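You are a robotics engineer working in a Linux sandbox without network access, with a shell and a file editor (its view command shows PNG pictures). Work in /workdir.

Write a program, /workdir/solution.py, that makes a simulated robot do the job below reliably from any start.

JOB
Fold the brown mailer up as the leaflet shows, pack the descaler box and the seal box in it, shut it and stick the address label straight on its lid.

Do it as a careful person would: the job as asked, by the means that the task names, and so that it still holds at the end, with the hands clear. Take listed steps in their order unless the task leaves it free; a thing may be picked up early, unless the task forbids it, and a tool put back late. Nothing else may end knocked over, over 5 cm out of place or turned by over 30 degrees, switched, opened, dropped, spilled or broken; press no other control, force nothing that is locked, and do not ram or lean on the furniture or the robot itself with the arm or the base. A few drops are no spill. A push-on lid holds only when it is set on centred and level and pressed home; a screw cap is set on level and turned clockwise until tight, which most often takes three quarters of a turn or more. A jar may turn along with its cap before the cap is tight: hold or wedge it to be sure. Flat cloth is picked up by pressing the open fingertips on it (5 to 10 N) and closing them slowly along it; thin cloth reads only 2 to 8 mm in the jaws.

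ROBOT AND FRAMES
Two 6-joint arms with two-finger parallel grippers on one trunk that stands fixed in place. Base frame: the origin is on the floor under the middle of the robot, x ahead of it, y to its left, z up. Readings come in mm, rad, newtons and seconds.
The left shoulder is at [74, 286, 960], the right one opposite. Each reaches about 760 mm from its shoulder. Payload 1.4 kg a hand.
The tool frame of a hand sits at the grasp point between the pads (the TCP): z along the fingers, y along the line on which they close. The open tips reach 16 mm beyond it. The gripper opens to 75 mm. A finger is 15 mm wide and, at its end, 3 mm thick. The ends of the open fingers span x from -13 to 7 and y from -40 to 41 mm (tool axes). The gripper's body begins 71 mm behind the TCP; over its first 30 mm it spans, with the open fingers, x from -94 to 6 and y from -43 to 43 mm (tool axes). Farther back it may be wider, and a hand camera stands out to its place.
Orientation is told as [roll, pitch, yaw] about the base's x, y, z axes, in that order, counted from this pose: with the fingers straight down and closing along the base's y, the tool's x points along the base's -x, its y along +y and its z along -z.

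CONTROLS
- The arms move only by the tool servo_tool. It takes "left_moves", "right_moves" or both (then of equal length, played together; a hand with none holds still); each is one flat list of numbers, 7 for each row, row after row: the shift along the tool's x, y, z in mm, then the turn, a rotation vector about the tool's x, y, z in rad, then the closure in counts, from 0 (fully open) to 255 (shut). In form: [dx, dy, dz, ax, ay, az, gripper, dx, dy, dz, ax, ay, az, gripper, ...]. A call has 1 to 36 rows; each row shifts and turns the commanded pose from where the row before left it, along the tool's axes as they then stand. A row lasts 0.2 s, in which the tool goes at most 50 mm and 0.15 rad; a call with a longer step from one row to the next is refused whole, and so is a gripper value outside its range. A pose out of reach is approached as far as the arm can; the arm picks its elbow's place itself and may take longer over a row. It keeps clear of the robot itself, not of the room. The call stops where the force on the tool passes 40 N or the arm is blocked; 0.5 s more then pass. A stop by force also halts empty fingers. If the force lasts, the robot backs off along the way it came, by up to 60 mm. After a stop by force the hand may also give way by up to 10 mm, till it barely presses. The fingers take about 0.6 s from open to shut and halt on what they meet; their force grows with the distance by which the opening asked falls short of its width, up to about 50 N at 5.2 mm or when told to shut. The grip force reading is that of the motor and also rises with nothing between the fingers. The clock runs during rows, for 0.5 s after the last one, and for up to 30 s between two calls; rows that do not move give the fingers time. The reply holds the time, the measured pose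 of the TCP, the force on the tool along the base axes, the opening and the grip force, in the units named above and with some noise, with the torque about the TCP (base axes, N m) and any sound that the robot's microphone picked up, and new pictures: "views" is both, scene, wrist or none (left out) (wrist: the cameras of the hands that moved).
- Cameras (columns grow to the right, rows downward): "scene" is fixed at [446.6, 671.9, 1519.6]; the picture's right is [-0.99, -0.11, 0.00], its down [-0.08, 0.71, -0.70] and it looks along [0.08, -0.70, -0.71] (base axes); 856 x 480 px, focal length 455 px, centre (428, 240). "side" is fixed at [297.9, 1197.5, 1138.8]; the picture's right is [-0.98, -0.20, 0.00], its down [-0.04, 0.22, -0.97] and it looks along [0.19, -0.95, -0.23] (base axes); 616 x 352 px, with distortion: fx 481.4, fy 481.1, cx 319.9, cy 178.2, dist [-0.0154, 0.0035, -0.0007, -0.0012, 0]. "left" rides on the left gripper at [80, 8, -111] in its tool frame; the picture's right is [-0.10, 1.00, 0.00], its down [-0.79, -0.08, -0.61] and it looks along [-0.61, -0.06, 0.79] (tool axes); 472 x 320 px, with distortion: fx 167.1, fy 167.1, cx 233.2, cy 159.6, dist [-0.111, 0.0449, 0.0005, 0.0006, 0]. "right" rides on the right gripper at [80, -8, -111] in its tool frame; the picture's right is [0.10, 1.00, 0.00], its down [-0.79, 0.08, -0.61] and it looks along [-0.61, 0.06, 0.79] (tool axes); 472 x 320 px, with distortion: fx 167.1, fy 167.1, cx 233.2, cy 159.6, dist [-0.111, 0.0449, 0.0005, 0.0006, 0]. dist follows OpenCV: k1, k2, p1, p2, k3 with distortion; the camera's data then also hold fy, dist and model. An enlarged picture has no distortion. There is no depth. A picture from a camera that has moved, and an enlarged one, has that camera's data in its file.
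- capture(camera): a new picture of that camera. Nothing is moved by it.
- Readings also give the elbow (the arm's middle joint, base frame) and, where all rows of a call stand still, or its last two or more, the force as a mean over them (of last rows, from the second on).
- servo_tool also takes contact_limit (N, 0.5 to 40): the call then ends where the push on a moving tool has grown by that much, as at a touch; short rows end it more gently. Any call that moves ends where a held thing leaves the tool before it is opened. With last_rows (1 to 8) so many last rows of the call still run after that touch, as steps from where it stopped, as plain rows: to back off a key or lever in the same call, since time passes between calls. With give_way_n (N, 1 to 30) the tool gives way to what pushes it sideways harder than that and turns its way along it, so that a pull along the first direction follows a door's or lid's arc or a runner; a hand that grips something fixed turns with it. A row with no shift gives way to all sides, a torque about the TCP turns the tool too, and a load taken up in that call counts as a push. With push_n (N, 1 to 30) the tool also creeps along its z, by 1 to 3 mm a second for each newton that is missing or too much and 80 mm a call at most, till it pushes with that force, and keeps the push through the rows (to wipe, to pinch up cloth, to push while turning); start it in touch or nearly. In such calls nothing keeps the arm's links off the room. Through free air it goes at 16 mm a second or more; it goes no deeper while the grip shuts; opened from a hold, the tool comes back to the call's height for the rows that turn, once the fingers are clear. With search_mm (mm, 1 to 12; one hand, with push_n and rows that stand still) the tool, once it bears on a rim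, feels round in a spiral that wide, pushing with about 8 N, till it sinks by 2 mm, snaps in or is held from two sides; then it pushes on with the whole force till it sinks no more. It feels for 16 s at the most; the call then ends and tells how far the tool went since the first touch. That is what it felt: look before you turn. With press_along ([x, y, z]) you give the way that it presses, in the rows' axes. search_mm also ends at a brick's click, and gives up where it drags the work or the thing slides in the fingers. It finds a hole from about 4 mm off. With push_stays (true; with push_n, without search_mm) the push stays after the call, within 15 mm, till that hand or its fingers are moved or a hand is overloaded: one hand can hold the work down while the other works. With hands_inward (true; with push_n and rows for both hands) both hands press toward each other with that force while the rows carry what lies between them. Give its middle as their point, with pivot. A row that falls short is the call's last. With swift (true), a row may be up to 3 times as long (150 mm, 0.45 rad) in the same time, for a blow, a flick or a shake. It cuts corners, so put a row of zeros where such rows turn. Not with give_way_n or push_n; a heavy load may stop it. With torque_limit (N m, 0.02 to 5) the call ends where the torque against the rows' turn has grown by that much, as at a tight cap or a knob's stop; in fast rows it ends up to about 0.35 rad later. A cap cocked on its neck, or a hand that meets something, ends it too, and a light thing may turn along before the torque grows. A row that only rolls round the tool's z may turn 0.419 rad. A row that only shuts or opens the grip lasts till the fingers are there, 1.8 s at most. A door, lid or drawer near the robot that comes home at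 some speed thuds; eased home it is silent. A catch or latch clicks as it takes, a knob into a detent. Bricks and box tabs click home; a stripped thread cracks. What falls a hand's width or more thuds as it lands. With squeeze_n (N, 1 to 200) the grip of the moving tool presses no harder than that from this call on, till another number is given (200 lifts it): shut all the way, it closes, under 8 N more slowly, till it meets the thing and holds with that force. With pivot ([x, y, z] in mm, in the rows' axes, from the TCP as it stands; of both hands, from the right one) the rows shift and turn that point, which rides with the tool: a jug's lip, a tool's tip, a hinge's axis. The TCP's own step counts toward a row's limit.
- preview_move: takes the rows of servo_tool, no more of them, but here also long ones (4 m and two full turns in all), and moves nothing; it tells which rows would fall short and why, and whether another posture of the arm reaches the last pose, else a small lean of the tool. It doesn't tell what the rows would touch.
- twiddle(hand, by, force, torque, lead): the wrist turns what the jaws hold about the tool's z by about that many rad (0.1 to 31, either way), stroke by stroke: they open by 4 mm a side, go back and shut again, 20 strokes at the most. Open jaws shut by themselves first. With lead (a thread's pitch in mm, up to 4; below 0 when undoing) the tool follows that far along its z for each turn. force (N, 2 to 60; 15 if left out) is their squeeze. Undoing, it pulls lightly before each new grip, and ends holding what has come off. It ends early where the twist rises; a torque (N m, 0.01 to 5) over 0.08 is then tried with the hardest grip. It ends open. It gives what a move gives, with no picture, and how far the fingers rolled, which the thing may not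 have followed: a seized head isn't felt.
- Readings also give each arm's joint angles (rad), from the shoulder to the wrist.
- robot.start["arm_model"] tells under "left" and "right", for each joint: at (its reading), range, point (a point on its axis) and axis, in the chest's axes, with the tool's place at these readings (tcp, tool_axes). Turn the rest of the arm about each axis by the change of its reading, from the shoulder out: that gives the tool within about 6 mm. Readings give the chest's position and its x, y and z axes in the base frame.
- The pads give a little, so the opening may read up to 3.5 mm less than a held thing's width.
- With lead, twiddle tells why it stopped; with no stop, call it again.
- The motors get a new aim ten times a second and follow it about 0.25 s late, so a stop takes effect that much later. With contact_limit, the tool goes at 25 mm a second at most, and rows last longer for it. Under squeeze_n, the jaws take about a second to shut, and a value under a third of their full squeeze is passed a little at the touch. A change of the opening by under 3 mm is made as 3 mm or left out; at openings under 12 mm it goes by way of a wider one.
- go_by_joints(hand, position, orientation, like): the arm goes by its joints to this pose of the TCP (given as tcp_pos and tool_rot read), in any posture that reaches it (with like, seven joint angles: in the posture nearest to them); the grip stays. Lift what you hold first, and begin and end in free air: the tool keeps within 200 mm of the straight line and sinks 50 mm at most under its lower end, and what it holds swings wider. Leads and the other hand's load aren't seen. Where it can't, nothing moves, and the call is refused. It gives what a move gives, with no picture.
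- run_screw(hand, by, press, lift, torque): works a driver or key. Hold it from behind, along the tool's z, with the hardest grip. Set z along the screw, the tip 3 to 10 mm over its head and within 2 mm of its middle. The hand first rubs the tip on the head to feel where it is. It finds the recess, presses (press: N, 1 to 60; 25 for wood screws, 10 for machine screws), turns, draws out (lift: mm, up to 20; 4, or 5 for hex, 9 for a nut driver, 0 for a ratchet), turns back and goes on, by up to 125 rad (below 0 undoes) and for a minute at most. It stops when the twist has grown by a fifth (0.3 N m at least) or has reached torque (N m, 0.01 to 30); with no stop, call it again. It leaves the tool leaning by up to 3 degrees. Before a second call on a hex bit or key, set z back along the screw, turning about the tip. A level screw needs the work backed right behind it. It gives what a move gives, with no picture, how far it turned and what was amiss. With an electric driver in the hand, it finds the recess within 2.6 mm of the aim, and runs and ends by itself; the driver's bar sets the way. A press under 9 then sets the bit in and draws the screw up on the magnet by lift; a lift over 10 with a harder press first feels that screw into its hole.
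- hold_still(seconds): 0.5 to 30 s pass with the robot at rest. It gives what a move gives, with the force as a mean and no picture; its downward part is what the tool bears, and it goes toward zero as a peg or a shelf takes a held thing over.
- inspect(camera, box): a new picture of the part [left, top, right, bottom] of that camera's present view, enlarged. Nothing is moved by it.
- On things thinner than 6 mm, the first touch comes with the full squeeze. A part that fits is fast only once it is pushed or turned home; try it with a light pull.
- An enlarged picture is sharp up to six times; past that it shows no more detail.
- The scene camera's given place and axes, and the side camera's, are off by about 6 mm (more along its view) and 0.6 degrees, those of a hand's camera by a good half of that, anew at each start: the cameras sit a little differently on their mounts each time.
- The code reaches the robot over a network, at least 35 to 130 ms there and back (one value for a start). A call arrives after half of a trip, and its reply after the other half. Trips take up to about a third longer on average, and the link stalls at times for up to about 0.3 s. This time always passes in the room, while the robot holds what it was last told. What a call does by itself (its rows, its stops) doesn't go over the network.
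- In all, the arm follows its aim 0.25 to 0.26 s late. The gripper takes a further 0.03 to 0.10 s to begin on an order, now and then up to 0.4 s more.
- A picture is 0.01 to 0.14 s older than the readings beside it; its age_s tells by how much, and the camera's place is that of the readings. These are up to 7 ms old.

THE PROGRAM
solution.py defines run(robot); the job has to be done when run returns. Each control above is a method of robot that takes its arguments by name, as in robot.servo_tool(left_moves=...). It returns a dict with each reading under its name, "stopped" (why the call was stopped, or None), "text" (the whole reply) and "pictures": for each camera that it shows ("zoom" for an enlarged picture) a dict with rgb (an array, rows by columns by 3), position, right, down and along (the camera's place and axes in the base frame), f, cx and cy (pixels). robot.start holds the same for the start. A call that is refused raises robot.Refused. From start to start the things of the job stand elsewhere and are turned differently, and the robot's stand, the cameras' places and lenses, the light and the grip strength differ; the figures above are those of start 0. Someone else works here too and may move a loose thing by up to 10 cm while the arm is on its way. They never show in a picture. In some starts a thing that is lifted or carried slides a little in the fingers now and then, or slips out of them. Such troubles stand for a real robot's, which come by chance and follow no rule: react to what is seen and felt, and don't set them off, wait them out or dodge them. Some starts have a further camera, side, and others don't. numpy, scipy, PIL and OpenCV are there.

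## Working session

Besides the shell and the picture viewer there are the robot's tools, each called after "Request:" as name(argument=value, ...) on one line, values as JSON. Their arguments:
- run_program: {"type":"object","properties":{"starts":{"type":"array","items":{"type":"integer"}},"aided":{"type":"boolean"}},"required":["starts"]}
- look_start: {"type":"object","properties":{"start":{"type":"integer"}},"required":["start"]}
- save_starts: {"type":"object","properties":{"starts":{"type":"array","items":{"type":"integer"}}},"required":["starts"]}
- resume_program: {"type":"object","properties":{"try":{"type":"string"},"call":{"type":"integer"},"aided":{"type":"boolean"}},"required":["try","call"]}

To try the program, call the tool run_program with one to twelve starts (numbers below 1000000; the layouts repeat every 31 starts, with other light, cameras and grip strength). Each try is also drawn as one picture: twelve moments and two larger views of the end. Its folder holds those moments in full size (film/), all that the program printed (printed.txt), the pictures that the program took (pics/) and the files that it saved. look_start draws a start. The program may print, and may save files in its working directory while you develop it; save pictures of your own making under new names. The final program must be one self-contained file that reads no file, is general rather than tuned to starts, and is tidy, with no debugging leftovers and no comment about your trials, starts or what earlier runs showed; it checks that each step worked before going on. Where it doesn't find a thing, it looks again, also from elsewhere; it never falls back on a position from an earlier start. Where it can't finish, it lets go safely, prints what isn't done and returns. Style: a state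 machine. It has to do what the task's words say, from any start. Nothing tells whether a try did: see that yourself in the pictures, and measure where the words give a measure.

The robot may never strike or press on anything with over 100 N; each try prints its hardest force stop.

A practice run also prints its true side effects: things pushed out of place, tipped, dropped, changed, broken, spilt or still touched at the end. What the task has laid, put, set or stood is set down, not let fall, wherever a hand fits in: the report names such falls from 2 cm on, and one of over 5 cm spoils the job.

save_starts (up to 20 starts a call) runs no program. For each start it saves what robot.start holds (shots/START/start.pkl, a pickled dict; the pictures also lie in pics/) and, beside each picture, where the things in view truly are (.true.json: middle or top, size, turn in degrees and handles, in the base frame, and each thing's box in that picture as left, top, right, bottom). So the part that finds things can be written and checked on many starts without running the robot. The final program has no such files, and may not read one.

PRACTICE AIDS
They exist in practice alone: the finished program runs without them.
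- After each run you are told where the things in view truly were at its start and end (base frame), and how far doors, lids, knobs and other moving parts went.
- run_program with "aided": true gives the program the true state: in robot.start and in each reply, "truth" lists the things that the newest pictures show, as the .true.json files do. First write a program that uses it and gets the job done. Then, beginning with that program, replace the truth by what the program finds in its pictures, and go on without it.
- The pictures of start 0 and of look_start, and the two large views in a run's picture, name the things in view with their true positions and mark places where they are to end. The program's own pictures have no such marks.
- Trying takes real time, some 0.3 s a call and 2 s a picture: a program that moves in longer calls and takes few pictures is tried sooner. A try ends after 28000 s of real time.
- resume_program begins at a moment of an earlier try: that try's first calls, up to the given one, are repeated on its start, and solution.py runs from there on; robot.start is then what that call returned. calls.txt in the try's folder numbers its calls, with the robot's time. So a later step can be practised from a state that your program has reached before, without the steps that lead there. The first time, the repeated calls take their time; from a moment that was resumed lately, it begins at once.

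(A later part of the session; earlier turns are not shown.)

```bash
cd /workdir && cat src/arms.py src/skills.py
```

```text
from geometry import *

# ---------------------------------------------------------------- the arms

SHOULDER = {"left": vec(60, 300, 960), "right": vec(60, -300, 960)}
UPPER_ARM, FOREARM, WRIST, HAND, HAND_OFFSET, ELBOW_BEND = 264.0, 252.3, 74.0, 166.5, 43.3, 0.2402
JOINT_LOW = vec(-2.583, -1.536, 0.49, -1.536, 0.035, -2.059)
JOINT_HIGH = vec(2.583, 2.059, 3.054, 1.536, 3.107, 2.059)
SERVO_GIVE = 1e-3 / vec(80, 80, 80, 10, 10, 10)  # rad per N mm, seen in the readings
LINK_GIVE = 1e-3 * np.radians([0.05, 0.03, 0.02, 0.55, 0.8, 0.6])  # rad per N mm, not seen in them
JOINT_PLAY = np.radians([0.12, 0.03, 0, 0, 0.03, 0.05])
MOST_STRAIN = 0.15  # rad; a joint that stays much farther than this behind its aim counts as blocked
BLOCKED = 4.5  # N, more than the joints' friction explains
OPEN = 75.0
TIP = vec(0, 0, 16)


def arm_points(side, q):
    """Tool position and axes, and the shoulder, elbow and two wrist points, at these joint angles."""
    out = vec(np.cos(q[0]), np.sin(q[0]), 0)
    across = vec(-out[1], out[0], 0)

    def link(angle):
        return np.sin(angle) * out + np.cos(angle) * Z

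    pitch = q[1] + q[2] + q[3]
    shoulder = SHOULDER[side] + 20 * out
    elbow = shoulder + UPPER_ARM * link(q[1])
    wrist = elbow + FOREARM * link(q[1] + q[2] - ELBOW_BEND)
    knuckle = wrist + WRIST * link(pitch)
    z = link(pitch) * np.sin(q[4]) - across * np.cos(q[4])
    y0 = link(pitch) * np.cos(q[4]) + across * np.sin(q[4])
    x0 = link(pitch + np.pi / 2)
    x, y = x0 * np.cos(q[5]) + y0 * np.sin(q[5]), y0 * np.cos(q[5]) - x0 * np.sin(q[5])
    return knuckle + HAND * z + HAND_OFFSET * x, np.array([x, y, z]).T, (shoulder, elbow, wrist, knuckle)


def arm_joints(side, position, axes, straightest=0.0):
    """Joint angles that put the tool there; for a pose too far away the elbow is as straight as is allowed."""
    x, z = axes[:, 0], axes[:, 2]
    knuckle = position - HAND * z - HAND_OFFSET * x - SHOULDER[side]
    heading = np.arctan2(knuckle[1], knuckle[0])
    out = vec(np.cos(heading), np.sin(heading), 0)
    across = vec(-out[1], out[0], 0)
    pitch = np.arctan2(z @ out, z[2]) % (2 * np.pi)
    swing = np.arccos(np.clip(-z @ across, -1, 1))
    r, h = knuckle @ out - 20 - WRIST * np.sin(pitch), knuckle[2] - WRIST * np.cos(pitch)
    elbow = np.arccos(np.clip((r * r + h * h - UPPER_ARM**2 - FOREARM**2) / (2 * UPPER_ARM * FOREARM), -1, np.cos(straightest)))
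    lift = np.arctan2(r, h) - np.arctan2(FOREARM * np.sin(elbow), UPPER_ARM + FOREARM * np.cos(elbow))
    x0 = np.cos(pitch) * out - np.sin(pitch) * Z
    y0 = (np.sin(pitch) * out + np.cos(pitch) * Z) * np.cos(swing) + across * np.sin(swing)
    return vec(heading, lift, elbow + ELBOW_BEND, pitch - lift - elbow - ELBOW_BEND, swing, np.arctan2(x @ y0, x @ x0))


def joint_room(q):
    return min((q - JOINT_LOW).min(), (JOINT_HIGH - q).min())


def jacobian(side, q, at):
    """Motion (shift over turn) of a point of the tool for each joint."""
    position, axes, (shoulder, elbow, wrist, knuckle) = arm_points(side, q)
    across = vec(-np.sin(q[0]), np.cos(q[0]), 0)
    spin = np.array([Z, across, across, across, np.cross(knuckle - wrist, across) / WRIST, axes[:, 2]])
    levers = position + axes @ at - np.array([SHOULDER[side], shoulder, elbow, wrist, knuckle, knuckle])
    return np.vstack([np.cross(spin, levers).T, spin.T])


def sag(side, q):
    """How far the hand's weight bends the wrist."""
    return LINK_GIVE * vec(0, 0, 0, 1, 1, 0) * jacobian(side, q, vec(-30, 0, -120))[2] * -8.8


def arm_spheres(side, q, gap):
    """Rows of x, y, z, radius that cover an arm."""
    position, axes, (shoulder, elbow, wrist, knuckle) = arm_points(side, q)
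    back = np.cross(knuckle - wrist, vec(-np.sin(q[0]), np.cos(q[0]), 0)) / WRIST
    rods = [(shoulder, elbow, 42, 7), (elbow, wrist, 40, 8), (wrist, knuckle, 34, 3),
            (knuckle + 25 * back, knuckle + 60 * back, 32, 2), (wrist + 25 * back, wrist + 55 * back, 28, 2)]
    hand = [((-43, 0, -180), (-43, 0, -100), 30, 4), ((0, 0, -118), (70, 0, -118), 12, 4), ((87, 0, -118),) * 2 + (22, 1)]
    hand += [((-82, y, -78), (-8, y, -78), 17, 4) for y in (-28, 0, 28)]
    for s in (-1, 1):
        y = s * gap / 2
        hand += [((-88, y + s * 13, -58), (-6, y + s * 13, -58), 15, 5), ((-50, y + s * 9, -40), (-4, y + s * 9, -36), 12, 3),
                 ((-22, y + s * 6, -16), (-2, y + s * 6, -16), 10, 2), ((-6, y + s * 3, -2), (0, y + s, 10), 8, 2)]
    rods += [(position + axes @ a, position + axes @ b, r, n) for a, b, r, n in hand]
    return np.vstack([np.c_[np.linspace(a, b, n), np.full(n, r)] for a, b, r, n in rods])


def gap_between(a, b):
    return (np.linalg.norm(a[:, None, :3] - b[None, :, :3], axis=2) - a[:, None, 3] - b[None, :, 3]).min()


def gap_to_trunk(spheres):
    s = spheres[5:]
    return (np.hypot(np.maximum(s[:, 0] - 178, 0), np.maximum(abs(s[:, 2] - 850) - 50, 0)) - s[:, 3]).min()


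class Goal:
    """Where a point of the tool is to be, how the tool is turned, its opening, and the force it exerts there."""

    def __init__(self, point, axes, gap=0.0, at=TIP, force=(0, 0, 0)):
        self.point, self.axes, self.gap = np.array(point, float), axes, float(gap)
        self.at, self.force = np.array(at, float), np.array(force, float)

    @property
    def position(self):
        return self.point - self.axes @ self.at

    def but(self, **changes):
        return Goal(**{**vars(self), **changes})

    def shifted(self, shift, **changes):
        return self.but(point=self.point + shift, **changes)

    def held_at(self, at):
        return self.but(point=self.position + self.axes @ at, at=at)

    def turned(self, centre, turn, **changes):
        return self.but(point=centre + turn @ (self.point - centre), axes=turn @ self.axes).but(**changes)

    def carried(self, start, end, **changes):
        """This goal, moved along with a thing from one frame to another."""
        return self.but(point=end(start.local(self.point)), axes=end.axes @ start.axes.T @ self.axes, **changes)

    def toward(self, other, t):
        start = self.held_at(other.at)
        return other.but(point=start.point + t * (other.point - start.point), force=start.force + t * (other.force - start.force),
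                         axes=start.axes @ rotation(t * rotation_vector(start.axes.T @ other.axes)))


class Arm:
    """One arm: its readings, its present aim, and how its true pose differs from the read one."""

    holding, load = False, np.zeros((0, 4))

    def __init__(self, side, reply):
        self.side = side
        self.errors = np.zeros(17)  # joint zeros, shift and tilt of the shoulder, shift and turn of the camera
        self.read(reply)
        self.resync()

    def read(self, reply):
        axes = Rotation.from_euler("xyz", reply[self.side + "_tool_rot"]).as_matrix() * [-1, 1, -1]
        self.joints = arm_joints(self.side, vec(*reply[self.side + "_tcp_pos"]), axes)
        self.gap = reply[self.side + "_finger_gap"]
        self.wrench = np.r_[reply[self.side + "_contact_force"], 1000 * vec(*reply[self.side + "_ft_torque"])]

    def resync(self):
        """Takes the aim from the readings: it lies as far beyond the joints as it must to make the force that is read."""
        force = -self.wrench[:3] * (np.linalg.norm(self.wrench[:3]) > BLOCKED)
        self.aim, self.trim = self.joints + SERVO_GIVE * (force @ jacobian(self.side, self.joints, np.zeros(3))[:3]), np.zeros(6)
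        self.goal = Goal(*self.pose(), gap=getattr(self, "goal", self).gap, at=np.zeros(3))

    def bent(self, joints):
        strain = self.aim - joints
        return joints + sag(self.side, joints) - strain * LINK_GIVE / SERVO_GIVE - JOINT_PLAY * np.tanh(strain / 0.003)

    def pose_at(self, bent, errors):
        position, axes, _ = arm_points(self.side, bent + errors[:6])
        tilt, base = rotation([*errors[9:11], 0]), SHOULDER[self.side]
        return base + errors[6:9] + tilt @ (position - base), tilt @ axes

    def pose(self):
        return self.pose_at(self.bent(self.joints), self.errors)

    def point(self, at=TIP):
        position, axes = self.pose()
        return position + axes @ at

    def joints_for(self, goal):
        tilt, base = rotation([*self.errors[9:11], 0]), SHOULDER[self.side]
        q = arm_joints(self.side, base + (goal.position - base - self.errors[6:9]) @ tilt, tilt.T @ goal.axes, 0.29) - self.errors[:6]
        return q - sag(self.side, q)

    def aim_for(self, goal):
        q = self.joints_for(goal)
        torques = goal.force @ jacobian(self.side, q, goal.at)[:3]
        strain = abs(SERVO_GIVE * torques).max()
        aim = q + (SERVO_GIVE + LINK_GIVE) * torques * MOST_STRAIN / max(strain, MOST_STRAIN) + self.trim
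        return np.clip(aim, JOINT_LOW + 0.01, JOINT_HIGH - 0.01)

    def goal_at(self, joints, **rest):
        return Goal(*self.pose_at(joints + sag(self.side, joints), self.errors), at=np.zeros(3), **rest)

    def reaches(self, goal):
        """Whether the arm comes at least near to a goal."""
        joints = self.joints_for(goal)
        return joint_room(joints) > -0.15 and np.linalg.norm(self.goal_at(joints).position - goal.position) < 20

    def spheres(self, joints=None, gap=None):
        """Spheres that cover the arm and its load, as it stands or at other joint angles."""
        joints = (self.joints if joints is None else joints) + self.errors[:6]
        spheres = arm_spheres(self.side, joints, self.gap if gap is None else gap)
        if self.holding and len(self.load):
            position, axes, _ = arm_points(self.side, joints)
            spheres = np.vstack([spheres, np.c_[position + self.load[:, :3] @ axes.T, self.load[:, 3]]])
        return spheres + [*self.errors[6:9], 0]

    def push(self):
        """The force that the tool exerts, reckoned from how far the joints stay behind their aim."""
        weight = 1 / vec(1, 1.5, 1.5, 0.25, 0.15, 0.15)
        lever = jacobian(self.side, self.joints, self.goal.at)[:3].T
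        return np.linalg.lstsq(lever * weight[:, None], (self.aim - self.joints) / SERVO_GIVE * weight, rcond=None)[0]

    def miss(self, pressed=()):
        """Shift and turn from the true pose to the goal, without the shift along the directions pressed."""
        position, axes = self.pose()
        shift = self.goal.point - position - axes @ self.goal.at
        for direction in pressed:
            shift -= unit(direction) * (shift @ unit(direction))
        return np.r_[shift, rotation_vector(self.goal.axes @ axes.T)]

    def correct(self, pressed=(), gain=1.0):
        weight = vec(1, 1, 1, 150, 150, 150)
        motion = jacobian(self.side, self.joints, self.goal.at) * weight[:, None]
        change = np.linalg.solve(motion.T @ motion + 25.0**2 * np.eye(6), motion.T @ (weight * self.miss(pressed)))
        limit = vec(0.04, 0.04, 0.05, 0.15, 0.15, 0.1)
        self.trim = np.clip(self.trim + gain * change, -limit, limit)


class Hands:
    """Moves both arms, in true coordinates."""

    def __init__(self, robot):
        self.robot, self.heard = robot, ""
        self.arms = {side: Arm(side, robot.start) for side in SHOULDER}

    def __getitem__(self, side):
        return self.arms[side]

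    def take(self, reply):
        for arm in self.arms.values():
            arm.read(reply)
        self.heard += reply.get("heard") or ""
        return reply

    def move(self, speed=150.0, turn=35.0, dwell=0, options=None, **paths):
        """Each hand named goes straight from goal to goal; speed in mm and turn in degrees a second."""
        paths = {side: path if isinstance(path, list) else [path] for side, path in paths.items()}
        steps = {side: [] for side in paths}
        last = {side: self[side].goal for side in paths}
        for k in range(max(map(len, paths.values()))):
            goals = {side: path[min(k, len(path) - 1)] for side, path in paths.items()}
            seconds = 0.01
            for side, goal in goals.items():
                a, b = (arm_points(side, self[side].aim_for(g)) for g in (last[side], goal))
                seconds = max(seconds, np.linalg.norm(a[0] - b[0]) / speed,
                              np.degrees(np.linalg.norm(rotation_vector(a[1].T @ b[1]))) / turn)
            count = int(np.ceil(seconds / 0.2))
            for side, goal in goals.items():
                steps[side] += [last[side].toward(goal, (i + 1) / count) for i in range(count)]
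            last = goals
        self.play({side: goals + goals[-1:] * dwell for side, goals in steps.items()}, options or {})

    def rows_for(self, steps):
        """The rows that take the hands through their goals: for each hand, the row itself and the aim and goal at its end."""
        rows, aims = [], {side: self[side].aim for side in steps}
        for index, goals in enumerate(dict(zip(steps, row)) for row in zip(*steps.values())):
            targets, legs = {side: self[side].aim_for(goal) for side, goal in goals.items()}, {}
            for side in steps:
                if not self[side].reaches(goals[side]):
                    raise Trouble(f"the {side} hand cannot reach {goals[side].point.round()}")
                (p0, r0, _), (p1, r1, _) = arm_points(side, aims[side]), arm_points(side, targets[side])
                legs[side] = (p1 - p0) @ r0, rotation_vector(r0.T @ r1)
            count = int(max(max(np.linalg.norm(shift) / 49, np.linalg.norm(turn) / 0.148) for shift, turn in legs.values())) + 1
            for i in range(count):
                rows.append({side: ([*(shift @ rotation(turn * i / count) / count), *(turn / count),
                                     round(255 * (1 - np.clip(goals[side].gap / OPEN, 0, 1)))],
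                                    aims[side] + (targets[side] - aims[side]) * (i + 1) / count, goals[side])
                             for side, (shift, turn) in legs.items()} | {"step": index, "whole": i == count - 1})
            aims = targets
        return rows

    def play(self, steps, options, retries=1):
        """Sends the rows. Where a call is cut short, the hands take up their aims again and go on from there, once."""
        rows = self.rows_for(steps)
        while rows:
            size = max(i for i, row in enumerate(rows[:36]) if row["whole"]) + 1
            batch, rows = rows[:size], rows[size:]
            moves = {side + "_moves": [float(v) for row in batch for v in row[side][0]] for side in steps}
            reply = self.take(self.robot.servo_tool(views="none", **moves, **options))
            for side in steps:
                _, self[side].aim, self[side].goal = batch[-1][side]
            cut = reply["stopped"] or next((reply[key] for key in reply if "out of reach" in key), None)
            if cut:
                idle = {side: (arm.goal, arm.trim) for side, arm in self.arms.items() if side not in steps and reply["stopped"]}
                for side in [*steps, *idle]:
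                    self[side].resync()
                for side, (goal, self[side].trim) in idle.items():
< truncated lines 290-328 >
...ing import *

# ---------------------------------------------------------------- what both hands know how to do

CREASE_MOMENT = 0.9  # N mm for each mm of a crease's length
LEAFLET_FOOT = vec(660, -10)  # the leaflet's easel takes up the table beyond this corner
U, V = X, Y
OTHER = {"left": "right", "right": "left"}
DETOURS = sorted((vec(aside, -lift, fold, lift - fold, 0, 0) for aside in (0, 0.3, 0.6) for lift in (0, 0.15, 0.3, 0.5, 0.75)
                  for fold in (0, 0.35, -0.3)), key=np.linalg.norm)


def leaning(along_u, along_v, flat_side):
    """Axes of a hand whose fingers point down and by so many degrees along u and v."""
    return tool_axes(vec(np.tan(np.radians(along_u)), np.tan(np.radians(along_v)), -1), flat_side)


def touching(point, axes, direction, gap=0.0, force=0.0, finger=None):
    """The goal in which the foremost part of the fingertips, or of the one on that side, meets a point and pushes."""
    sides = (-1, 1) if finger is None else (np.sign(axes[:, 1] @ finger),)
    corners = np.array([(x, s * (gap / 2 + y), TIP[2]) for x in (-7, 7) for s in sides for y in (0, 3)])
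    lead = corners @ axes.T @ direction
    weights = np.exp(lead - lead.max())
    return Goal(point, axes, gap, weights @ corners / weights.sum(), force * direction)


class Skills:
    def __init__(self, robot):
        self.hands = Hands(robot)
        self.eyes = Eyes(self.hands)
        self.mailer, self.held = None, None
        self.parking = {side: min((vec(-SIGN[side] * heading, 0.0, 1.65, 1.35, np.pi / 2, 0) for heading in (0.8, 1.2, 1.6, 2.0)),
                                  key=lambda joints: self.eyes.share_hidden(arm_spheres(side, joints, OPEN))) for side in SIGN}

    def clearance(self, side, joints, gap, things):
        """The least distance of an arm from the robot, the table, the things on the board and the spheres given."""
        spheres = self.hands[side].spheres(joints, gap)
        beside_board = np.hypot(np.maximum(spheres[:, 1] - 30, 0), np.maximum(spheres[:, 2] - TABLE - 90, 0))
        return min(gap_to_trunk(spheres), gap_between(spheres, things),
                   (np.minimum(spheres[:, 2] - TABLE, beside_board) - spheres[:, 3]).min())

    def in_the_way(self, side):
        return np.vstack([self.hands[OTHER[side]].spheres()] + ([self.mailer.spheres()] if self.mailer else []))

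    def room(self, side, goals, blocks=(), things=None):
        """The least room of an arm in any of the goals: to its limits, at 100 mm a radian, and to the robot, table, blocks and spheres."""
        arm, least = self.hands[side], np.inf
        for goal in goals:
            joints = arm.joints_for(goal)
            miss = np.linalg.norm(arm.goal_at(joints).position - goal.position)
            least = min(least, 100 * min(joint_room(joints) - 0.06, np.sin(joints[4]) - 0.15) - miss)
            if least < 0:
                break
            spheres = arm.spheres(joints, goal.gap)
            thick = spheres[spheres[:, 3] > 11]
            before_leaflet = np.maximum(LEAFLET_FOOT[0] + (thick[:, 2] - TABLE) / 2 - thick[:, 0], LEAFLET_FOOT[1] - thick[:, 1])
            least = min(least, gap_to_trunk(spheres) - 10, (np.minimum(thick[:, 2] - TABLE, before_leaflet) - thick[:, 3]).min(),
                        np.inf if things is None else gap_between(spheres, things) - 10,
                        *(block.gaps(thick).min() for block in blocks))
        return least

    def lookout(self, side, target, distance, unlike=None):
        """Takes a hand to where its camera sees a point from above, if told so from another side than before; gives that view."""
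        ray, things, choices = about(Y, -12) @ Z, self.in_the_way(side), []
        for heading in range(0, 360, 30):
            for slant, bearing in [(0, 0)] + [(slant, bearing) for slant in (15, 30, 45) for bearing in range(0, 360, 45)]:
                tilt = about(vec(*polar(bearing), 0), slant)
                axes = tilt @ tool_axes(-Z, vec(*polar(heading), 0)) @ about(Y, 12)
                goal = Goal(target - distance * axes @ ray, axes, OPEN, CAMERA_PLACE[side])
                room = self.room(side, [goal])
                if room > 5:
                    room = min(room, self.clearance(side, self.hands[side].joints_for(goal), OPEN, things) - 15)
                novelty = 0 if unlike is None else min(30, np.degrees(np.arccos(np.clip(-tilt[:, 2] @ unit(target - unlike), -1, 1))))
                choices.append((min(room, 25) - slant / 3 + novelty / 2 - 100 * (room < 5), goal))
        merit, goal = max(choices, key=lambda choice: choice[0])
        if merit < -50:
            raise Trouble(f"the {side} hand cannot look at {target.round()}")
        self.swing(side, goal.held_at(TIP))
        self.hands.wait()
        return self.eyes.hand_view(side)

    def swing(self, side, goal):
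        """Takes a hand through free air, by way of the joints, with the least detour that keeps it clear."""
        arm, things = self.hands[side], self.in_the_way(side)
        start, end, share = arm.joints_for(arm.goal), arm.joints_for(goal), np.linspace(0, 1, 13)[:, None]
        gap, best = max(arm.gap, goal.gap), (-np.inf, None)
        for detour in DETOURS:
            path = start + (end - start) * share + np.sin(np.pi * share) * detour * [-SIGN[side], 1, 1, 1, 1, 1]
            path[1:-1] = np.clip(path[1:-1], JOINT_LOW + 0.08, JOINT_HIGH - 0.08)
            gaps = np.array([self.clearance(side, joints, gap, things) for joints in path])
            spare = (gaps - np.minimum(20, np.minimum(gaps[0] + 60 * share, gaps[-1] + 60 * (1 - share))[:, 0] - 3)).min()
            best = max(best, (spare, path), key=lambda pair: pair[0])
            if spare >= 0:
                break
        arm.trim = np.zeros(6)
        count = 2 if abs(end - start).max() < 0.9 else 1
        self.hands.move(speed=240, turn=42, **{side: [arm.goal_at(joints, gap=goal.gap) for joints in best[1][count:-1:count]] + [goal]})

    def park(self, *sides):
        for side in sides:
            self.swing(side, self.hands[side].goal_at(self.parking[side], gap=OPEN))

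    def look(self, doubts=(), drift=8.0):
        views = [self.eyes.scene_view(self.mailer.place(0, 30, 0), 300)] + [self.eyes.hand_view(side) for side in SIGN if abs(self.hands[side].joints - self.parking[side]).max() > 0.2]
        self.mailer, share, sure = fit_thing(views, self.mailer, dict(doubts), drift)
        if self.held:
            self.note_hold(*self.held[:2])
        return views, share, sure

    def note_hold(self, side, spot):
        """Notes where a spot of the floor, and the mailer's heading, lie in the hand that holds it."""
        position, axes = self.hands[side].pose()
        self.held = side, spot, (self.mailer.place(spot) - position) @ axes, self.mailer.place.axes[:, 0] @ axes

    def follow(self):
        """Takes the mailer's place from the hand that holds it."""
        side, spot, point, heading = self.held
        position, axes = self.hands[side].pose()
        yaw = self.mailer.place.yaw + wrap(np.degrees(np.arctan2(*(axes @ heading)[1::-1])) - self.mailer.place.yaw)
        self.mailer.place = Frame(*(position + axes @ point - about(Z, yaw) @ spot)[:2], yaw)

    def pin(self, side, point, axes, force=14.0, gap=0.0, above=90.0):
        """Presses the fingertips down on a point."""
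        hands, goal = self.hands, touching(point, axes, -Z, gap, force)
        free = goal.but(force=(0, 0, 0))
        self.swing(side, free.shifted(above * unit(Z - axes[:, 2])))
        hands.move(speed=100, **{side: free.shifted(6 * Z)})
        hands.settle(side, within=2)
        hands.move(speed=50, **{side: goal})

    def drag(self, side, target):
        """Draws the mailer along with the hand that pins it."""
        arm, place = self.hands[side], self.mailer.place
        pinned = arm.goal.shifted(target - place.origin)
        self.hands.move(speed=80, **{side: [arm.goal.but(force=-6 * Z), pinned.but(force=2.6 * unit(target - place.origin) - 6 * Z)]})
        self.hands.settle(side, pressed=[Z], within=2)
        self.hands.move(**{side: pinned})
        self.mailer.place = Frame(*target[:2], place.yaw)

    def lift_off(self, side, way=None):
        """Takes the strain off an arm, sideways first, and draws the hand back."""
        arm = self.hands[side]
        free = Goal(*arm.pose(), arm.goal.gap, np.zeros(3)).held_at(arm.goal.at)
        way = 90 * unit(Z - free.axes[:, 2]) if way is None else way
        arm.trim = np.zeros(6)
        self.hands.move(speed=100, **{side: [free.but(force=Z * min(0, arm.goal.force[2]))] * 2 + [free, free.shifted(way)]})

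    def scoop(self, side, panel, edge, axes, degrees, push, gap=OPEN, follow=1.0, curl=0.0):
        """Lifts a panel off the table: the pad of one open finger presses against its edge and rises with it."""
        hands, place = self.hands, self.mailer.place
        _, hinge, outward, _ = PANELS[panel]
        hinge = place(*(vec(*edge) - outward[:2] * ((vec(*edge) - hinge) @ outward[:2])), CARD / 2)
        outward = place.axes @ outward
        lowest = touching(hinge, axes, -Z, gap).at
        at = vec(lowest[0], np.sign(axes[:, 1] @ outward) * gap / 2, TIP[2])
        goal = Goal(place(*edge, max(0, (axes @ (at - lowest))[2])), axes, gap, at)
        beside = goal.shifted(7 * outward)
        self.swing(side, beside.shifted(60 * unit(Z - axes[:, 2])))
        hands.move(speed=100, **{side: beside.shifted(8 * Z)})
        hands.settle(side, within=1.5)
        hands.move(speed=40, **{side: [beside.but(force=-3 * Z), goal.but(force=-3 * Z - push * outward)]})
        self.show("on edge", side)
        lift, crease = CREASE_MOMENT * crease_length(panel) / np.linalg.norm(goal.point - hinge), np.cross(outward, Z)
        path = []
        for angle in np.linspace(0, degrees, 7)[1:]:
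            turn = about(crease, angle)
            point = hinge + turn @ (goal.point - hinge) * (1 - curl * (angle / degrees) ** 2)
            force = turn @ ((1 + lift * min(1, angle / 15)) * Z - push * outward)
            path.append(goal.but(point=point, axes=about(crease, follow * angle) @ axes, force=force))
        hands.move(speed=200, turn=42, **{side: path})
        self.show("scooped", side)
        eased = hands[side].goal.but(force=(0, 0, 0))
        hands.move(speed=60, **{side: [eased, eased.shifted(turn @ (25 * outward + 10 * Z))]})

    def pushing(self, panel, spot, axes, angle, gap=0.0, off=0.0, finger=None):
        """The goal in which the fingertips hold a panel at an angle by a spot on its underside, or stand off from it."""
        _, hinge, outward, _ = PANELS[panel]
        turn, shift = Mailer(self.mailer.place, {**self.mailer.angles, panel: angle}).poses()[panel]
        force = 0.0 if off else CREASE_MOMENT * crease_length(panel) / ((vec(*spot) - hinge) @ outward[:2])
        return touching(turn @ vec(*spot, -off) + shift, axes, turn[:, 2], gap, force, finger)

    def calibration_goals(self, side, count):
        """Postures, as unlike each other as can be, from which the hand's camera sees the blank."""
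        arm, place, choices = self.hands[side], self.mailer.place, []
        dice = np.random.default_rng(0)
        while len(choices) < 150:
            point = place(dice.uniform(-170, 130), dice.uniform(-170, 200), dice.uniform(45, 130))
            axes = rotation(vec(dice.uniform(-0.9, 0.9), dice.uniform(-0.8, 0.3), 0)) @ about(Z, dice.uniform(-150, 150)) @ tool_axes(-Z, -X)
            goal = Goal(point, axes, OPEN)
            eye, look = goal.position + axes @ CAMERA_PLACE[side], axes @ CAMERA_AXES[side][:, 2]
            if look[2] > -0.55 or np.linalg.norm(eye + look * (TABLE - eye[2]) / look[2] - place(0, 50, 0)) > 150:
                continue
            joints = arm.joints_for(goal)
            spheres = arm_spheres(side, joints, OPEN)
            floor = TABLE + np.where(spheres[:, 1] < 90, 115, 35)
            if joint_room(joints) > 0.15 and gap_to_trunk(spheres) > 30 and (spheres[:, 2] - spheres[:, 3] > floor).all():
                choices.append((joints, goal))
        weight = vec(2, 1.5, 1, 1, 1.3, 0.5)
        chosen = [min(choices, key=lambda choice: abs(choice[0][4] - np.pi / 2) + abs(choice[0][5]) - 2 * joint_room(choice[0]))]
        while len(chosen) < count:
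            chosen.append(max(choices, key=lambda choice: min(np.linalg.norm((choice[0] - c[0]) * weight) for c in chosen)))
        return [chosen[0][1]] + [goal for _, goal in sorted(chosen[1:], key=lambda choice: choice[0][5])]

    def calibrate(self):
        hands, eyes = self.hands, self.eyes
        scene = eyes.scene_view(self.mailer.place(0, 70, 0), 330)
        in_scene, score = find_blank(scene.camera)
        place, sightings, mounts = in_scene, [], {}
        self.mailer = Mailer(place)
        for side in SIGN:
            arm, shots = hands[side], []
            goals = self.calibration_goals(side, 11)
            for goal in goals:
                self.swing(side, goal)
                hands.wait()
                camera = eyes.picture(side)
                shots.append((camera, joints_of_picture(arm, camera)))
            self.park(side)
            brightest = shots[0][0].placed(np.zeros(3), np.eye(3))
            brightest.image = np.percentile([camera.image for camera, _ in shots], 75, axis=0)
            mounts[side] = fit_mount(side, brightest)
            if mounts[side] is None:
                raise Trouble(f"the {side} hand's fingers were not seen")
            hidden = hand_mask(in_hand(brightest, side, mounts[side]), OPEN)
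            for camera, joints in shots:
                pivot = arm.pose_at(joints, arm.errors)[0]
                found = locate_camera(true_camera(arm, camera, joints, arm.errors), place, hidden, pivot)
                if found:
                    seen = found[0].placed(place.local(found[0].position), place.axes.T @ found[0].axes)
                    sightings.append((side, joints, place.local(pivot), seen, found[1]))
                    place, misses = fit_arms(hands, sightings, mounts, place)
            if sum(sighting[0] == side for sighting in sightings) < 7 or np.median(misses) > 2.5:
                raise Trouble(f"the {side} arm could not be measured against the blank")
        self.misses = misses
        pivot = in_scene.origin
        rough = np.r_[place.origin - pivot, 0, 0, np.radians(place.yaw - in_scene.yaw)]
        points, ways = blank_outline()
        moved = scene.camera.moved(rough, pivot)
        fit = fit_camera(moved, moved.warmth(), place(points), ways @ place.axes.T, place.origin,
                         vec(3, 3, 10, 0.012, 0.012, 0.005), (6, 4, 3, 2), scene.hidden | moved.dark(2))
        true, given = moved.moved(fit[0], place.origin), eyes.scene
        eyes.scene_error = np.r_[true.position - given.position, rotation_vector(true.axes @ scene.camera.axes.T @ rotation(eyes.scene_error[0][3:]))], given.position
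        self.mailer = Mailer(place)
```

```bash
cd /workdir && cat src/geometry.py src/mailer.py src/packing.py; cat lg.py; cat solution.py
```

```text
import re

import cv2
import numpy as np
from scipy.ndimage import gaussian_filter1d, map_coordinates
from scipy.optimize import least_squares
from scipy.spatial.transform import Rotation

# ---------------------------------------------------------------- geometry (mm, N; degrees where named so)

TABLE = 740.0
X, Y, Z = np.eye(3)


def vec(*values):
    return np.array(values, float)


def unit(v):
    return np.asarray(v, float) / np.linalg.norm(v)


def rotation(vector):
    return cv2.Rodrigues(np.array(vector, float))[0]


def rotation_vector(matrix):
    return Rotation.from_matrix(matrix).as_rotvec()


def about(axis, degrees):
    return rotation(unit(axis) * np.radians(degrees))


def polar(degrees):
    return np.cos(np.radians(degrees)), np.sin(np.radians(degrees))


def wrap(degrees, period=360.0):
    return (degrees + period / 2) % period - period / 2


def tool_axes(fingers, flat_side):
    """Axes of a hand whose fingers point one way and whose flat (camera) side faces another."""
    z = unit(fingers)
    x = unit(flat_side - z * (z @ flat_side))
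    return np.column_stack([x, np.cross(z, x), z])


class Frame:
    """A place on the table: an origin, turned about the vertical by yaw degrees."""

    def __init__(self, x, y, yaw, z=TABLE):
        self.origin, self.yaw, self.axes = vec(x, y, z), float(yaw), about(Z, yaw)

    def __call__(self, *point):
        return self.origin + np.asarray(point if len(point) == 3 else point[0], float) @ self.axes.T

    def local(self, point):
        return (point - self.origin) @ self.axes

    def moved(self, dx, dy, turn):
        other = Frame(self.origin[0] + dx, self.origin[1] + dy, self.yaw + turn, self.origin[2])
        other.axes = about(Z, turn) @ self.axes
        return other

    def within(self, x, y, z=0.0, turn=0.0):
        """A level place that is given in this one's axes."""
        x, y, z = self(x, y, z)
        return Frame(x, y, self.yaw + turn, z)

    def raised(self, height, pivot=(0, 0, 0), turn=np.eye(3)):
        """This place lifted off the table, and tilted about one of its points by a turn in its own axes."""
        other = Frame(0, 0, self.yaw)
        other.origin, other.axes = self(pivot - turn @ pivot) + height * Z, self.axes @ turn
        return other


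class Trouble(Exception):
    """A step did not go as it should."""
from geometry import *

# ---------------------------------------------------------------- the mailer
# Its own axes: u to its right, v toward its lid, from the middle of its floor.

CARD = 3.0
WALL = 63.0
HALF_DEPTH, HALF_WIDTH, EAR_HINGE, WING_HINGE = 61.5, 98.3, 94.8, 87.0
LID_HINGE, FLAP_HINGE, FLAP_EDGE, SIDE_EDGE = 124.4, 244.6, 303.0, 230.3
SIGN = {"left": -1, "right": 1}


def symmetric(half):
    return half + [(-u, v) for u, v in half[::-1]]


def panel_table():
    """name: (parent, a point of the hinge, the way in which the panel lies from it, corners)"""
    ear = [(EAR_HINGE, 64.5), (149, 64.5), (153, 68.5), (153, 106), (129, 120), (EAR_HINGE, 122)]
    wing = [(WING_HINGE, 128), (100, 131), (115, 140), (130, 158), (142, 178), (142, 220), (WING_HINGE, 238)]
    panels = {
        "floor": (None, (0, 0), Y, symmetric([(HALF_WIDTH, -HALF_DEPTH), (HALF_WIDTH, HALF_DEPTH)])),
        "front": ("floor", (0, -HALF_DEPTH), -Y, symmetric([(95, -LID_HINGE), (95, -HALF_DEPTH)])),
        "back": ("floor", (0, HALF_DEPTH), Y, symmetric([(95, HALF_DEPTH), (95, LID_HINGE)])),
        "lid": ("back", (0, LID_HINGE), Y, symmetric([(88, LID_HINGE), (88, FLAP_HINGE)])),
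        "flap": ("lid", (0, FLAP_HINGE), Y, symmetric([(83, FLAP_HINGE), (83, 283), (77, 297), (63, FLAP_EDGE)])),
    }
    for side, s in SIGN.items():
        for name, parent, hinge, corners in (
                ("front ear", "front", EAR_HINGE, [(u, -v) for u, v in ear[::-1]]),
                ("back ear", "back", EAR_HINGE, ear),
                ("wing", "lid", WING_HINGE, wing),
                ("outer", "floor", HALF_WIDTH, [(HALF_WIDTH, -63), (161.4, -63), (161.4, 63), (HALF_WIDTH, 63)]),
                ("rim", f"{side} outer", 161.4, [(161.4, -59), (168.2, -59), (168.2, 59), (161.4, 59)]),
                ("inner", f"{side} rim", 168.2, [(168.2, -59), (230, -56), (230, 56), (168.2, 59)])):
            panels[f"{side} {name}"] = parent, (s * hinge, 0), s * X, [(s * u, v) for u, v in corners[::s]]
    return panels


PANELS = panel_table()


def crease_length(panel):
    _, _, outward, corners = PANELS[panel]
    return np.ptp(np.array(corners) @ np.cross(outward, Z)[:2])


def panel_poses(angles):
    """For each panel the turn and shift that take its points from the flat blank to the folded mailer."""
    poses = {}
    for name, (parent, hinge, outward, _) in PANELS.items():
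        turn, shift = poses.get(parent, (np.eye(3), np.zeros(3)))
        fold, pivot = about(np.cross(outward, Z), angles.get(name, 0.0)), vec(*hinge, CARD / 2)
        poses[name] = turn @ fold, shift + turn @ (pivot - fold @ pivot)
    return poses


def blank_outline(step=3.0):
    """Points on the flat blank's upper edge, and the way along the edge (card on the left) at each."""
    lines = [[(11, -124.4), (95, -124.4)], [(95, -122), (129, -120), (153, -106), (153, -68.5)],
             [(168.2, -59), (230, -56), (230, -48)], [(230, -17), (230, 17)], [(230, 48), (230, 56), (168.2, 59)],
             [(153, 68.5), (153, 106), (129, 120), (105, 121.4)], [(115, 140), (130, 158), (142, 178), (142, 220), (90, 237)],
             [(83, 247), (83, 283), (77, 297), (63, 303), (0, 303)]]
    points, ways = [], []
    for line in lines + [[(-u, v) for u, v in line[::-1]] for line in lines]:
        for a, b in zip(line, line[1:]):
            a, b = vec(*a, CARD), vec(*b, CARD)
            count = max(1, int(np.linalg.norm(b - a) / step))
            points += [a + (b - a) * (i + 0.5) / count for i in range(count)]
            ways += [unit(b - a)] * count
    return np.array(points), np.array(ways)
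from folding import *

# ---------------------------------------------------------------- the cartons and the label
# The label's own axes: y from the end that juts out of its feeder to the other end.

DESCALER = Block("descaler box", (90, 50, 20), Camera.blue)
SEALS = Block("seal box", (75, 46, 18), Camera.yellow)
LABEL = Block("address label", (60, 90, 0), Camera.white)
BOARD_TOP, FEEDER_TOP = TABLE + 12, TABLE + 87
FEEDER_OUTLINE = ((56, -19), (56, 93), (-56, 93), (-56, -19))
SEARCH_SPOTS = ((480, -220), (580, -330), (600, -130), (350, -330), (350, -130), (430, 40))
PACKING_LEAN, PACKING_SQUEEZE = 38, 12
TIP_CORNER = vec(7, 0, 16)


class Packing(Folding):
    def find(self, thing, height, stand=None):
        """Looks for a carton or the label from above, from one place after another, and measures it from close by."""
        for spot in SEARCH_SPOTS:
            score, guess = thing.search(self.lookout("right", vec(*spot, height), 370), spot + vec(-1, 1)[:, None] * (280, 230), height, stand)
            self.note(f"{thing.name} from {spot}: {score:.2f} {guess.place.origin.round()} {guess.place.yaw:.0f}")
            camera = None
            for _ in range(2 * (score > 0.55)):
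                view = self.lookout("right", guess.place.origin, 250, camera and camera.position)
                camera, near = view.camera, guess.place.origin[:2] + vec(-1, 1)[:, None] * 110
                score, close = thing.search(view, near, height, stand)
                close, share, _ = fit_thing([view], close, {"height": 2}, 10)
                self.note(f"   close {score:.2f} {share:.2f}", close, view)
                if score > 0.6 and share > 0.7:
                    return close, camera
        raise Trouble(f"the {thing.name} was not found")

    def find_label(self):
        """The label on its feeder; notes where the feeder and the board under it stand."""
        label, camera = self.find(LABEL, FEEDER_TOP, FEEDER_OUTLINE)
        barcode = np.mgrid[-18:19:2, -33:-18:2, :1].reshape(3, -1).T
        label = label.at(min((label.place, label.place.moved(0, 0, 180)), key=lambda place: sample(camera.image.min(2), camera.project(place(barcode))).mean()))
        self.fixtures = [Block("feeder", (120, 118, 75), place=label.place.within(0, 38)),
                         Block("board", (160, 340, 12), place=label.place.within(0, -68, BOARD_TOP - FEEDER_TOP))]
        return label

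    def grasping(self, carton, way, gap, rise=0.0):
        """The goal with the fingers astride a carton; the way tells toward which end they lean, and how far they roll."""
        end, lean, roll = way
        place = carton.place.within(0, 0, -carton.size[2], end)
        return Goal(place(2, 0, 2 + rise), place.axes @ about(X, roll) @ leaning(lean, 0, -X), gap, TIP_CORNER)

    def best_grasp(self, carton, blocks):
        """The room that the best way of taking a carton leaves, and that way."""
        def merit(way):
            room = self.room("right", [self.grasping(carton, way, carton.size[1] + 20, rise) for rise in (0, 25, 55, 110)], blocks)
            return min(room, 12) - abs(way[1] - PACKING_LEAN) / 4 - abs(way[2]) / 5, way

        return max(merit((end, lean, roll)) for end in (0, 180) for lean in (32, 38, 44) for roll in (0, -6, 6, -11, 11))

    def shove(self, carton, blocks):
        """Two fingertips on a carton's top turn and slide it to where it can be taken."""
        hands, place = self.hands, carton.place
        shifts = [vec(0, 0, 0)] + [size * vec(*polar(bearing), 0) for size in (20, 40) for bearing in range(0, 360, 45)]
        moves = sorted(((shift, turn) for shift in shifts for turn in range(-90, 91, 15)), key=lambda move: np.linalg.norm(move[0]) + abs(move[1]) / 1.5)
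        for shift, turn in moves[1:]:
            places = [place.moved(*shift[:2] * t, turn * t) for t in np.linspace(0, 1, 5)]
            rims = np.vstack([np.c_[line, np.zeros(len(line))] for there in places for line in carton.at(there).lines(5)[:4]])
            if min(block.gaps(rims).min() for block in blocks) < 5 or self.best_grasp(carton.at(places[-1]), blocks)[0] < 6:
                continue
            ways = [[Goal(there.origin, there.axes @ about(Z, across) @ leaning(lean, 0, -X), gap, TIP + vec(7 * np.sign(lean), 0, 0)) for there in places]
                    for across, gap in ((0, 26), (90, 48), (180, 26), (270, 48)) for lean in (-15, 0, 15, 30, 45)]
            room, path = max(((self.room("right", path + [path[0].shifted(90 * Z), path[-1].shifted(90 * Z)], blocks), path) for path in ways), key=lambda pair: pair[0])
            if room > 4:
                self.note(f"shove {shift.round()} {turn} room {room:.0f}")
                self.swing("right", path[0].shifted(90 * Z))
                hands.move(speed=100, right=path[0].shifted(8 * Z))
                hands.settle("right", within=2)
                hands.move(speed=50, right=[goal.but(force=-4 * Z) for goal in path])
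                hands.settle("right", pressed=[Z], within=3)
                self.lift_off("right", 90 * Z)
                return carton.at(places[-1])
        raise Trouble(f"the {carton.name} lies out of reach")

    def pick(self, carton, way):
        """Takes a carton, after a last look, and lifts it."""
        hands, gap = self.hands, carton.size[1] + 20
        self.swing("right", self.grasping(carton, way, gap, 110))
        hands.move(right=self.grasping(carton, way, gap, 45))
        hands.settle("right", within=2)
        view = self.eyes.hand_view("right")
        seen, share, _ = fit_thing([view], carton, {"height": 2}, 4)
        self.note(f"   before {share:.2f}", seen, view)
        if share < 0.5 or np.linalg.norm(seen.place.origin - carton.place.origin) > 12:
            hands.move(right=self.grasping(carton, way, gap, 110))
            raise Trouble(f"the {carton.name} is no longer where it was seen")
        goal = self.grasping(seen, way, gap)
        hands.move(speed=100, right=goal.shifted(22 * Z))
        hands.settle("right", within=1.5)
        hands.move(speed=60, right=goal)
        hands.settle("right", within=1.5, tries=2)
        self.show("astride", "right")
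        self.close_on("right", goal, carton.size[1] - 6, PACKING_SQUEEZE)
        self.show("closed", "right")
        grip = Goal(*hands["right"].pose(), 0, np.zeros(3)).held_at(TIP_CORNER)
        ends = seen.place(np.outer((-1, 0, 1), X) * (seen.size[0] / 2 - 18) - 4 * Z)
        hands["right"].load = np.c_[(ends - grip.position) @ grip.axes, np.full(3, 24)]
        hands.move(speed=100, right=goal.shifted(110 * Z, gap=0))
        return seen

    def put(self, carton, way, across):
        """Sets the carton that is in hand down on the mailer's floor, near the back wall."""
        hands, place = self.hands, self.mailer.place
        way = 0, way[1], 0
        there = carton.at(place.within(across, 4, CARD + carton.size[2], 90))
        goal, back = self.grasping(there, way, 0), place.axes[:, 1]
        self.swing("right", goal.shifted(110 * Z - 60 * back))
        hands.move(speed=100, right=[goal.shifted(85 * Z - 25 * back), goal.shifted(74 * Z - 4 * back)])
        hands.settle("right", within=1.5)
        self.show("over", "right")
        hands.move(speed=60, right=goal.shifted(28 * Z))
        hands.settle("right", within=1.5, tries=2)
        hands.move(speed=40, dwell=1, right=goal.but(force=-3 * Z))
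        self.show("down", "right")
        high, gap = hands["right"].point(TIP_CORNER)[2] - goal.point[2], hands["right"].gap
        if high > 10 or gap < carton.size[1] - 6:
            hands.move(speed=80, right=[goal.shifted(80 * Z), goal.shifted(110 * Z - 60 * back)])
            raise Trouble(f"the {carton.name} did not come down on the mailer's floor")
        hands["right"].holding, hands["right"].load = False, Arm.load
        goal = goal.but(gap=carton.size[1] + 7)
        hands.move(dwell=2, right=goal)
        hands.move(speed=100, right=[goal.shifted(30 * Z), goal.shifted(75 * Z - 25 * back), goal.shifted(110 * Z - 70 * back)])

    def pack(self, carton, across):
        """Takes a carton from where it lies, bringing it within reach first if need be, and puts it in the mailer."""
        for _ in range(3):
            carton = self.cartons[carton.name] = self.find(carton, BOARD_TOP + carton.size[2])[0]
            blocks = self.fixtures + [self.label] + [other for other in self.cartons.values() if other is not carton]
            room, way = self.best_grasp(carton, blocks)
            self.note(f"grasp {room:.0f} {way}")
            if room > 0:
                self.put(self.pick(carton, way), way, across)
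                return self.cartons.pop(carton.name)
            self.shove(carton, blocks)
        raise Trouble(f"the {carton.name} could not be brought within reach")

    def holding_label(self, place, way, gap=0.0, along=-28.0, rise=0.0):
        """The goal with the label's free end between the pads. The way tells how far that end is bent up and twisted,
        how far askew the fingers point, and where their flat side faces."""
        bend, twist, askew, flat = way
        forward, aside = polar(askew)
        axes = about(Y, np.sign(askew) * twist) @ about(X, -bend) @ tool_axes(vec(aside, forward, 0), flat * vec(-forward, aside, 0))
        return Goal(place(-8 * aside, along, rise), place.axes @ axes, gap, TIP + 7 * np.sign(flat * askew) * X)

    def peeling(self, place, way):
        """The goals by which the open fingers come to the label, and those by which they then peel it off."""
        grip = self.holding_label(place, way, 30 + way[1] / 2)
        back = -30 * grip.axes[:, 2]
        return ([grip.shifted(1.3 * back + 80 * Z), grip.shifted(1.3 * back), grip],
                [self.holding_label(place, way, 0, along, rise) for along, rise in ((-26, 12), (-20, 28), (-8, 50), (2, 80), (2, 110))])

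    def laying(self, place, way):
        """The goals by which the label's far end is laid on the lid, and those by which the fingers then leave it."""
        rise = 0.45 * way[0] + 0.2 * way[1]
        goals = [self.holding_label(place, way, 0, along, rise + more) for along, more in ((-8, 75), (-8, 38), (-15, 12), (-19, 0))]
        opened = goals[-1].shifted(4 * Z, gap=12 + way[1] / 4)
        away = -45 * opened.axes[:, 2]
        return goals, [opened, opened.shifted(away), opened.shifted(away + 50 * Z)]

    def label_spot(self, turn):
        return self.mailer.place.within(12, 1, WALL + CARD / 2, turn)

    def plan_label(self, label):
        """Which hand takes the label in which way, and in which way and turn it lays it."""
        box, plans = [Block("mailer", (200, 126, WALL + CARD), place=self.mailer.place.within(0, 0, WALL + CARD))], []
        for side in SIGN:
            for askew, flat in ((askew, flat) for askew in range(-90, 91, 10) for flat in (-1, 1) if flat * askew >= -30):
                twists = (0, 12, 24, 36) if abs(askew) > 30 else (0,)
                taken = max((min(12, self.room(side, sum(self.peeling(label.place, way), []), self.fixtures)) - abs(way[0] - 20) / 8 - way[1] / 6, way)
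                            for way in ((bend, twist, askew, flat) for bend in (5, 20, 35, 50) for twist in twists))
                if taken[0] > -20:
                    laid = max((min(12, self.room(side, sum(self.laying(self.label_spot(turn), way), []), box + self.fixtures)) - abs(way[0] - 30) / 8 - way[1] / 6, way, turn)
                               for way in ((bend, twist, askew, flat) for bend in (22, 30, 40, 50) for twist in twists) for turn in (0, 180))
                    plans.append((min(taken[0], laid[0]) + (taken[0] + laid[0]) / 10 - abs(askew) / 60, side, taken[1], *laid[1:]))
        return max(plans, default=(-np.inf,))

    def peel(self, side, label, way):
        hands, (coming, leaving) = self.hands, self.peeling(label.place, way)
        self.swing(side, coming[0])
        hands.move(speed=100, **{side: coming[1]})
        hands.settle(side, within=1.5)
        hands.move(speed=50, **{side: coming[2]})
        hands.settle(side, within=1.2)
        self.show("astride", side)
        self.snap(centre=label.place.origin, half=70)
        self.close_on(side, coming[2], -np.inf, 30)
        self.snap(centre=label.place.origin, half=70)
        hands.move(speed=50, **{side: leaving})
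        self.snap(centre=label.place.origin + 100 * Z, half=70)
        straight = self.holding_label(label.place, (0, 0, *way[2:]))
        hands[side].load = np.c_[(label.place(np.outer((-15, 5, 20), Y)) - straight.position) @ straight.axes, np.full(3, 32)]

    def stick(self, side, way, turn):
        """The label's far end is laid on the lid and pinned by the other hand; the fingers then slide off its glue."""
        hands, other, spot = self.hands, OTHER[side], self.label_spot(turn)
        coming, leaving = self.laying(spot, way)
        self.swing(side, coming[0])
        hands.move(speed=80, **{side: coming[1]})
        hands.settle(side, within=1.5)
        self.snap(centre=spot.origin, half=80)
        hands.track(side, coming[2:], speed=30)
        self.show("laid", side)
        self.snap(centre=spot.origin, half=80)
        hands[side].holding, hands[side].load = False, Arm.load
        things = np.vstack([hands[side].spheres(hands[side].joints_for(goal), goal.gap) for goal in leaving[:2]])

        def merit(lean, axes):
            goal = touching(spot(0, 33, 0), axes, -Z)
            return min(25, self.room(other, [goal, goal.shifted(90 * unit(Z - axes[:, 2]))], self.fixtures, things)) - lean / 10, axes

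        _, axes = max((merit(lean, about(Z, bearing) @ leaning(lean, 0, vec(*polar(facing), 0)))
                       for lean in (0, 15, 30, 45) for bearing in range(0, 360, 30) for facing in (0, 90, 180, 270)), key=lambda pair: pair[0])
        self.pin(other, spot(0, 33, 0), axes, force=6)
        self.show("pinned", side, other)
        self.snap(centre=spot.origin, half=80)
        hands.move(dwell=3, **{side: leaving[0]})
        hands.move(speed=30, **{side: leaving[1]})
        self.snap(centre=spot.origin, half=80)
        hands.move(**{side: leaving[2]})
        self.park(side)
        self.lift_off(other)
        self.park(other)

    def dab(self, place):
        """Presses the label on, from its pinned end to the other, with both fingertips."""
        hands, axes = self.hands, place.axes @ leaning(0, 0, Y * np.sign(-place.axes[0, 1]))
        self.swing("left", Goal(place(0, 38, 70), axes, 28))
        hands.move(left=Goal(place(0, 38, 12), axes, 28))
        hands.settle("left", within=1.5)
        for along in np.linspace(38, -38, 8):
            goal = Goal(place(0, along, 0), axes, 28)
            hands.move(speed=80, left=[goal.shifted(11 * Z), goal.shifted(3 * Z)])
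            hands.move(speed=50, dwell=2, left=goal.but(force=-9 * Z))
            self.show(f"dab {along:.0f}", "left")
            hands.move(speed=80, left=goal.shifted(12 * Z))
        hands.move(left=goal.shifted(80 * Z))
        self.park("left")
"""python3 lg.py RUN FROM TO [keep-regex] : part of a try's log, short"""
import sys,re,glob
f=glob.glob('/workdir/runs/%s*/log.txt'%sys.argv[1])[0];a,b=int(sys.argv[2]),int(sys.argv[3]);keep=re.compile(sys.argv[4] if len(sys.argv)>4 else '.')
n=0
for l in open(f):
    m=re.match(r'#(\d+)',l);n=int(m[1]) if m else n
    if a<=n<=b and not l.startswith('checkpoint'):
        print(' '.join(w for w in l.split() if not re.match(r'^[A-Za-z]+[=?]-?\d+$',w) or (keep.match(w) and '?' not in w))[:210])
import sys; sys.path.insert(0,'/workdir/src')
from dev import *
@quietly
def run(d):
    d.touching=tuple(PANELS);state=d.fetching
    while state:
        d.mark(state.__name__);state=state()
    d.mark('done');d.snap(half=130)
```

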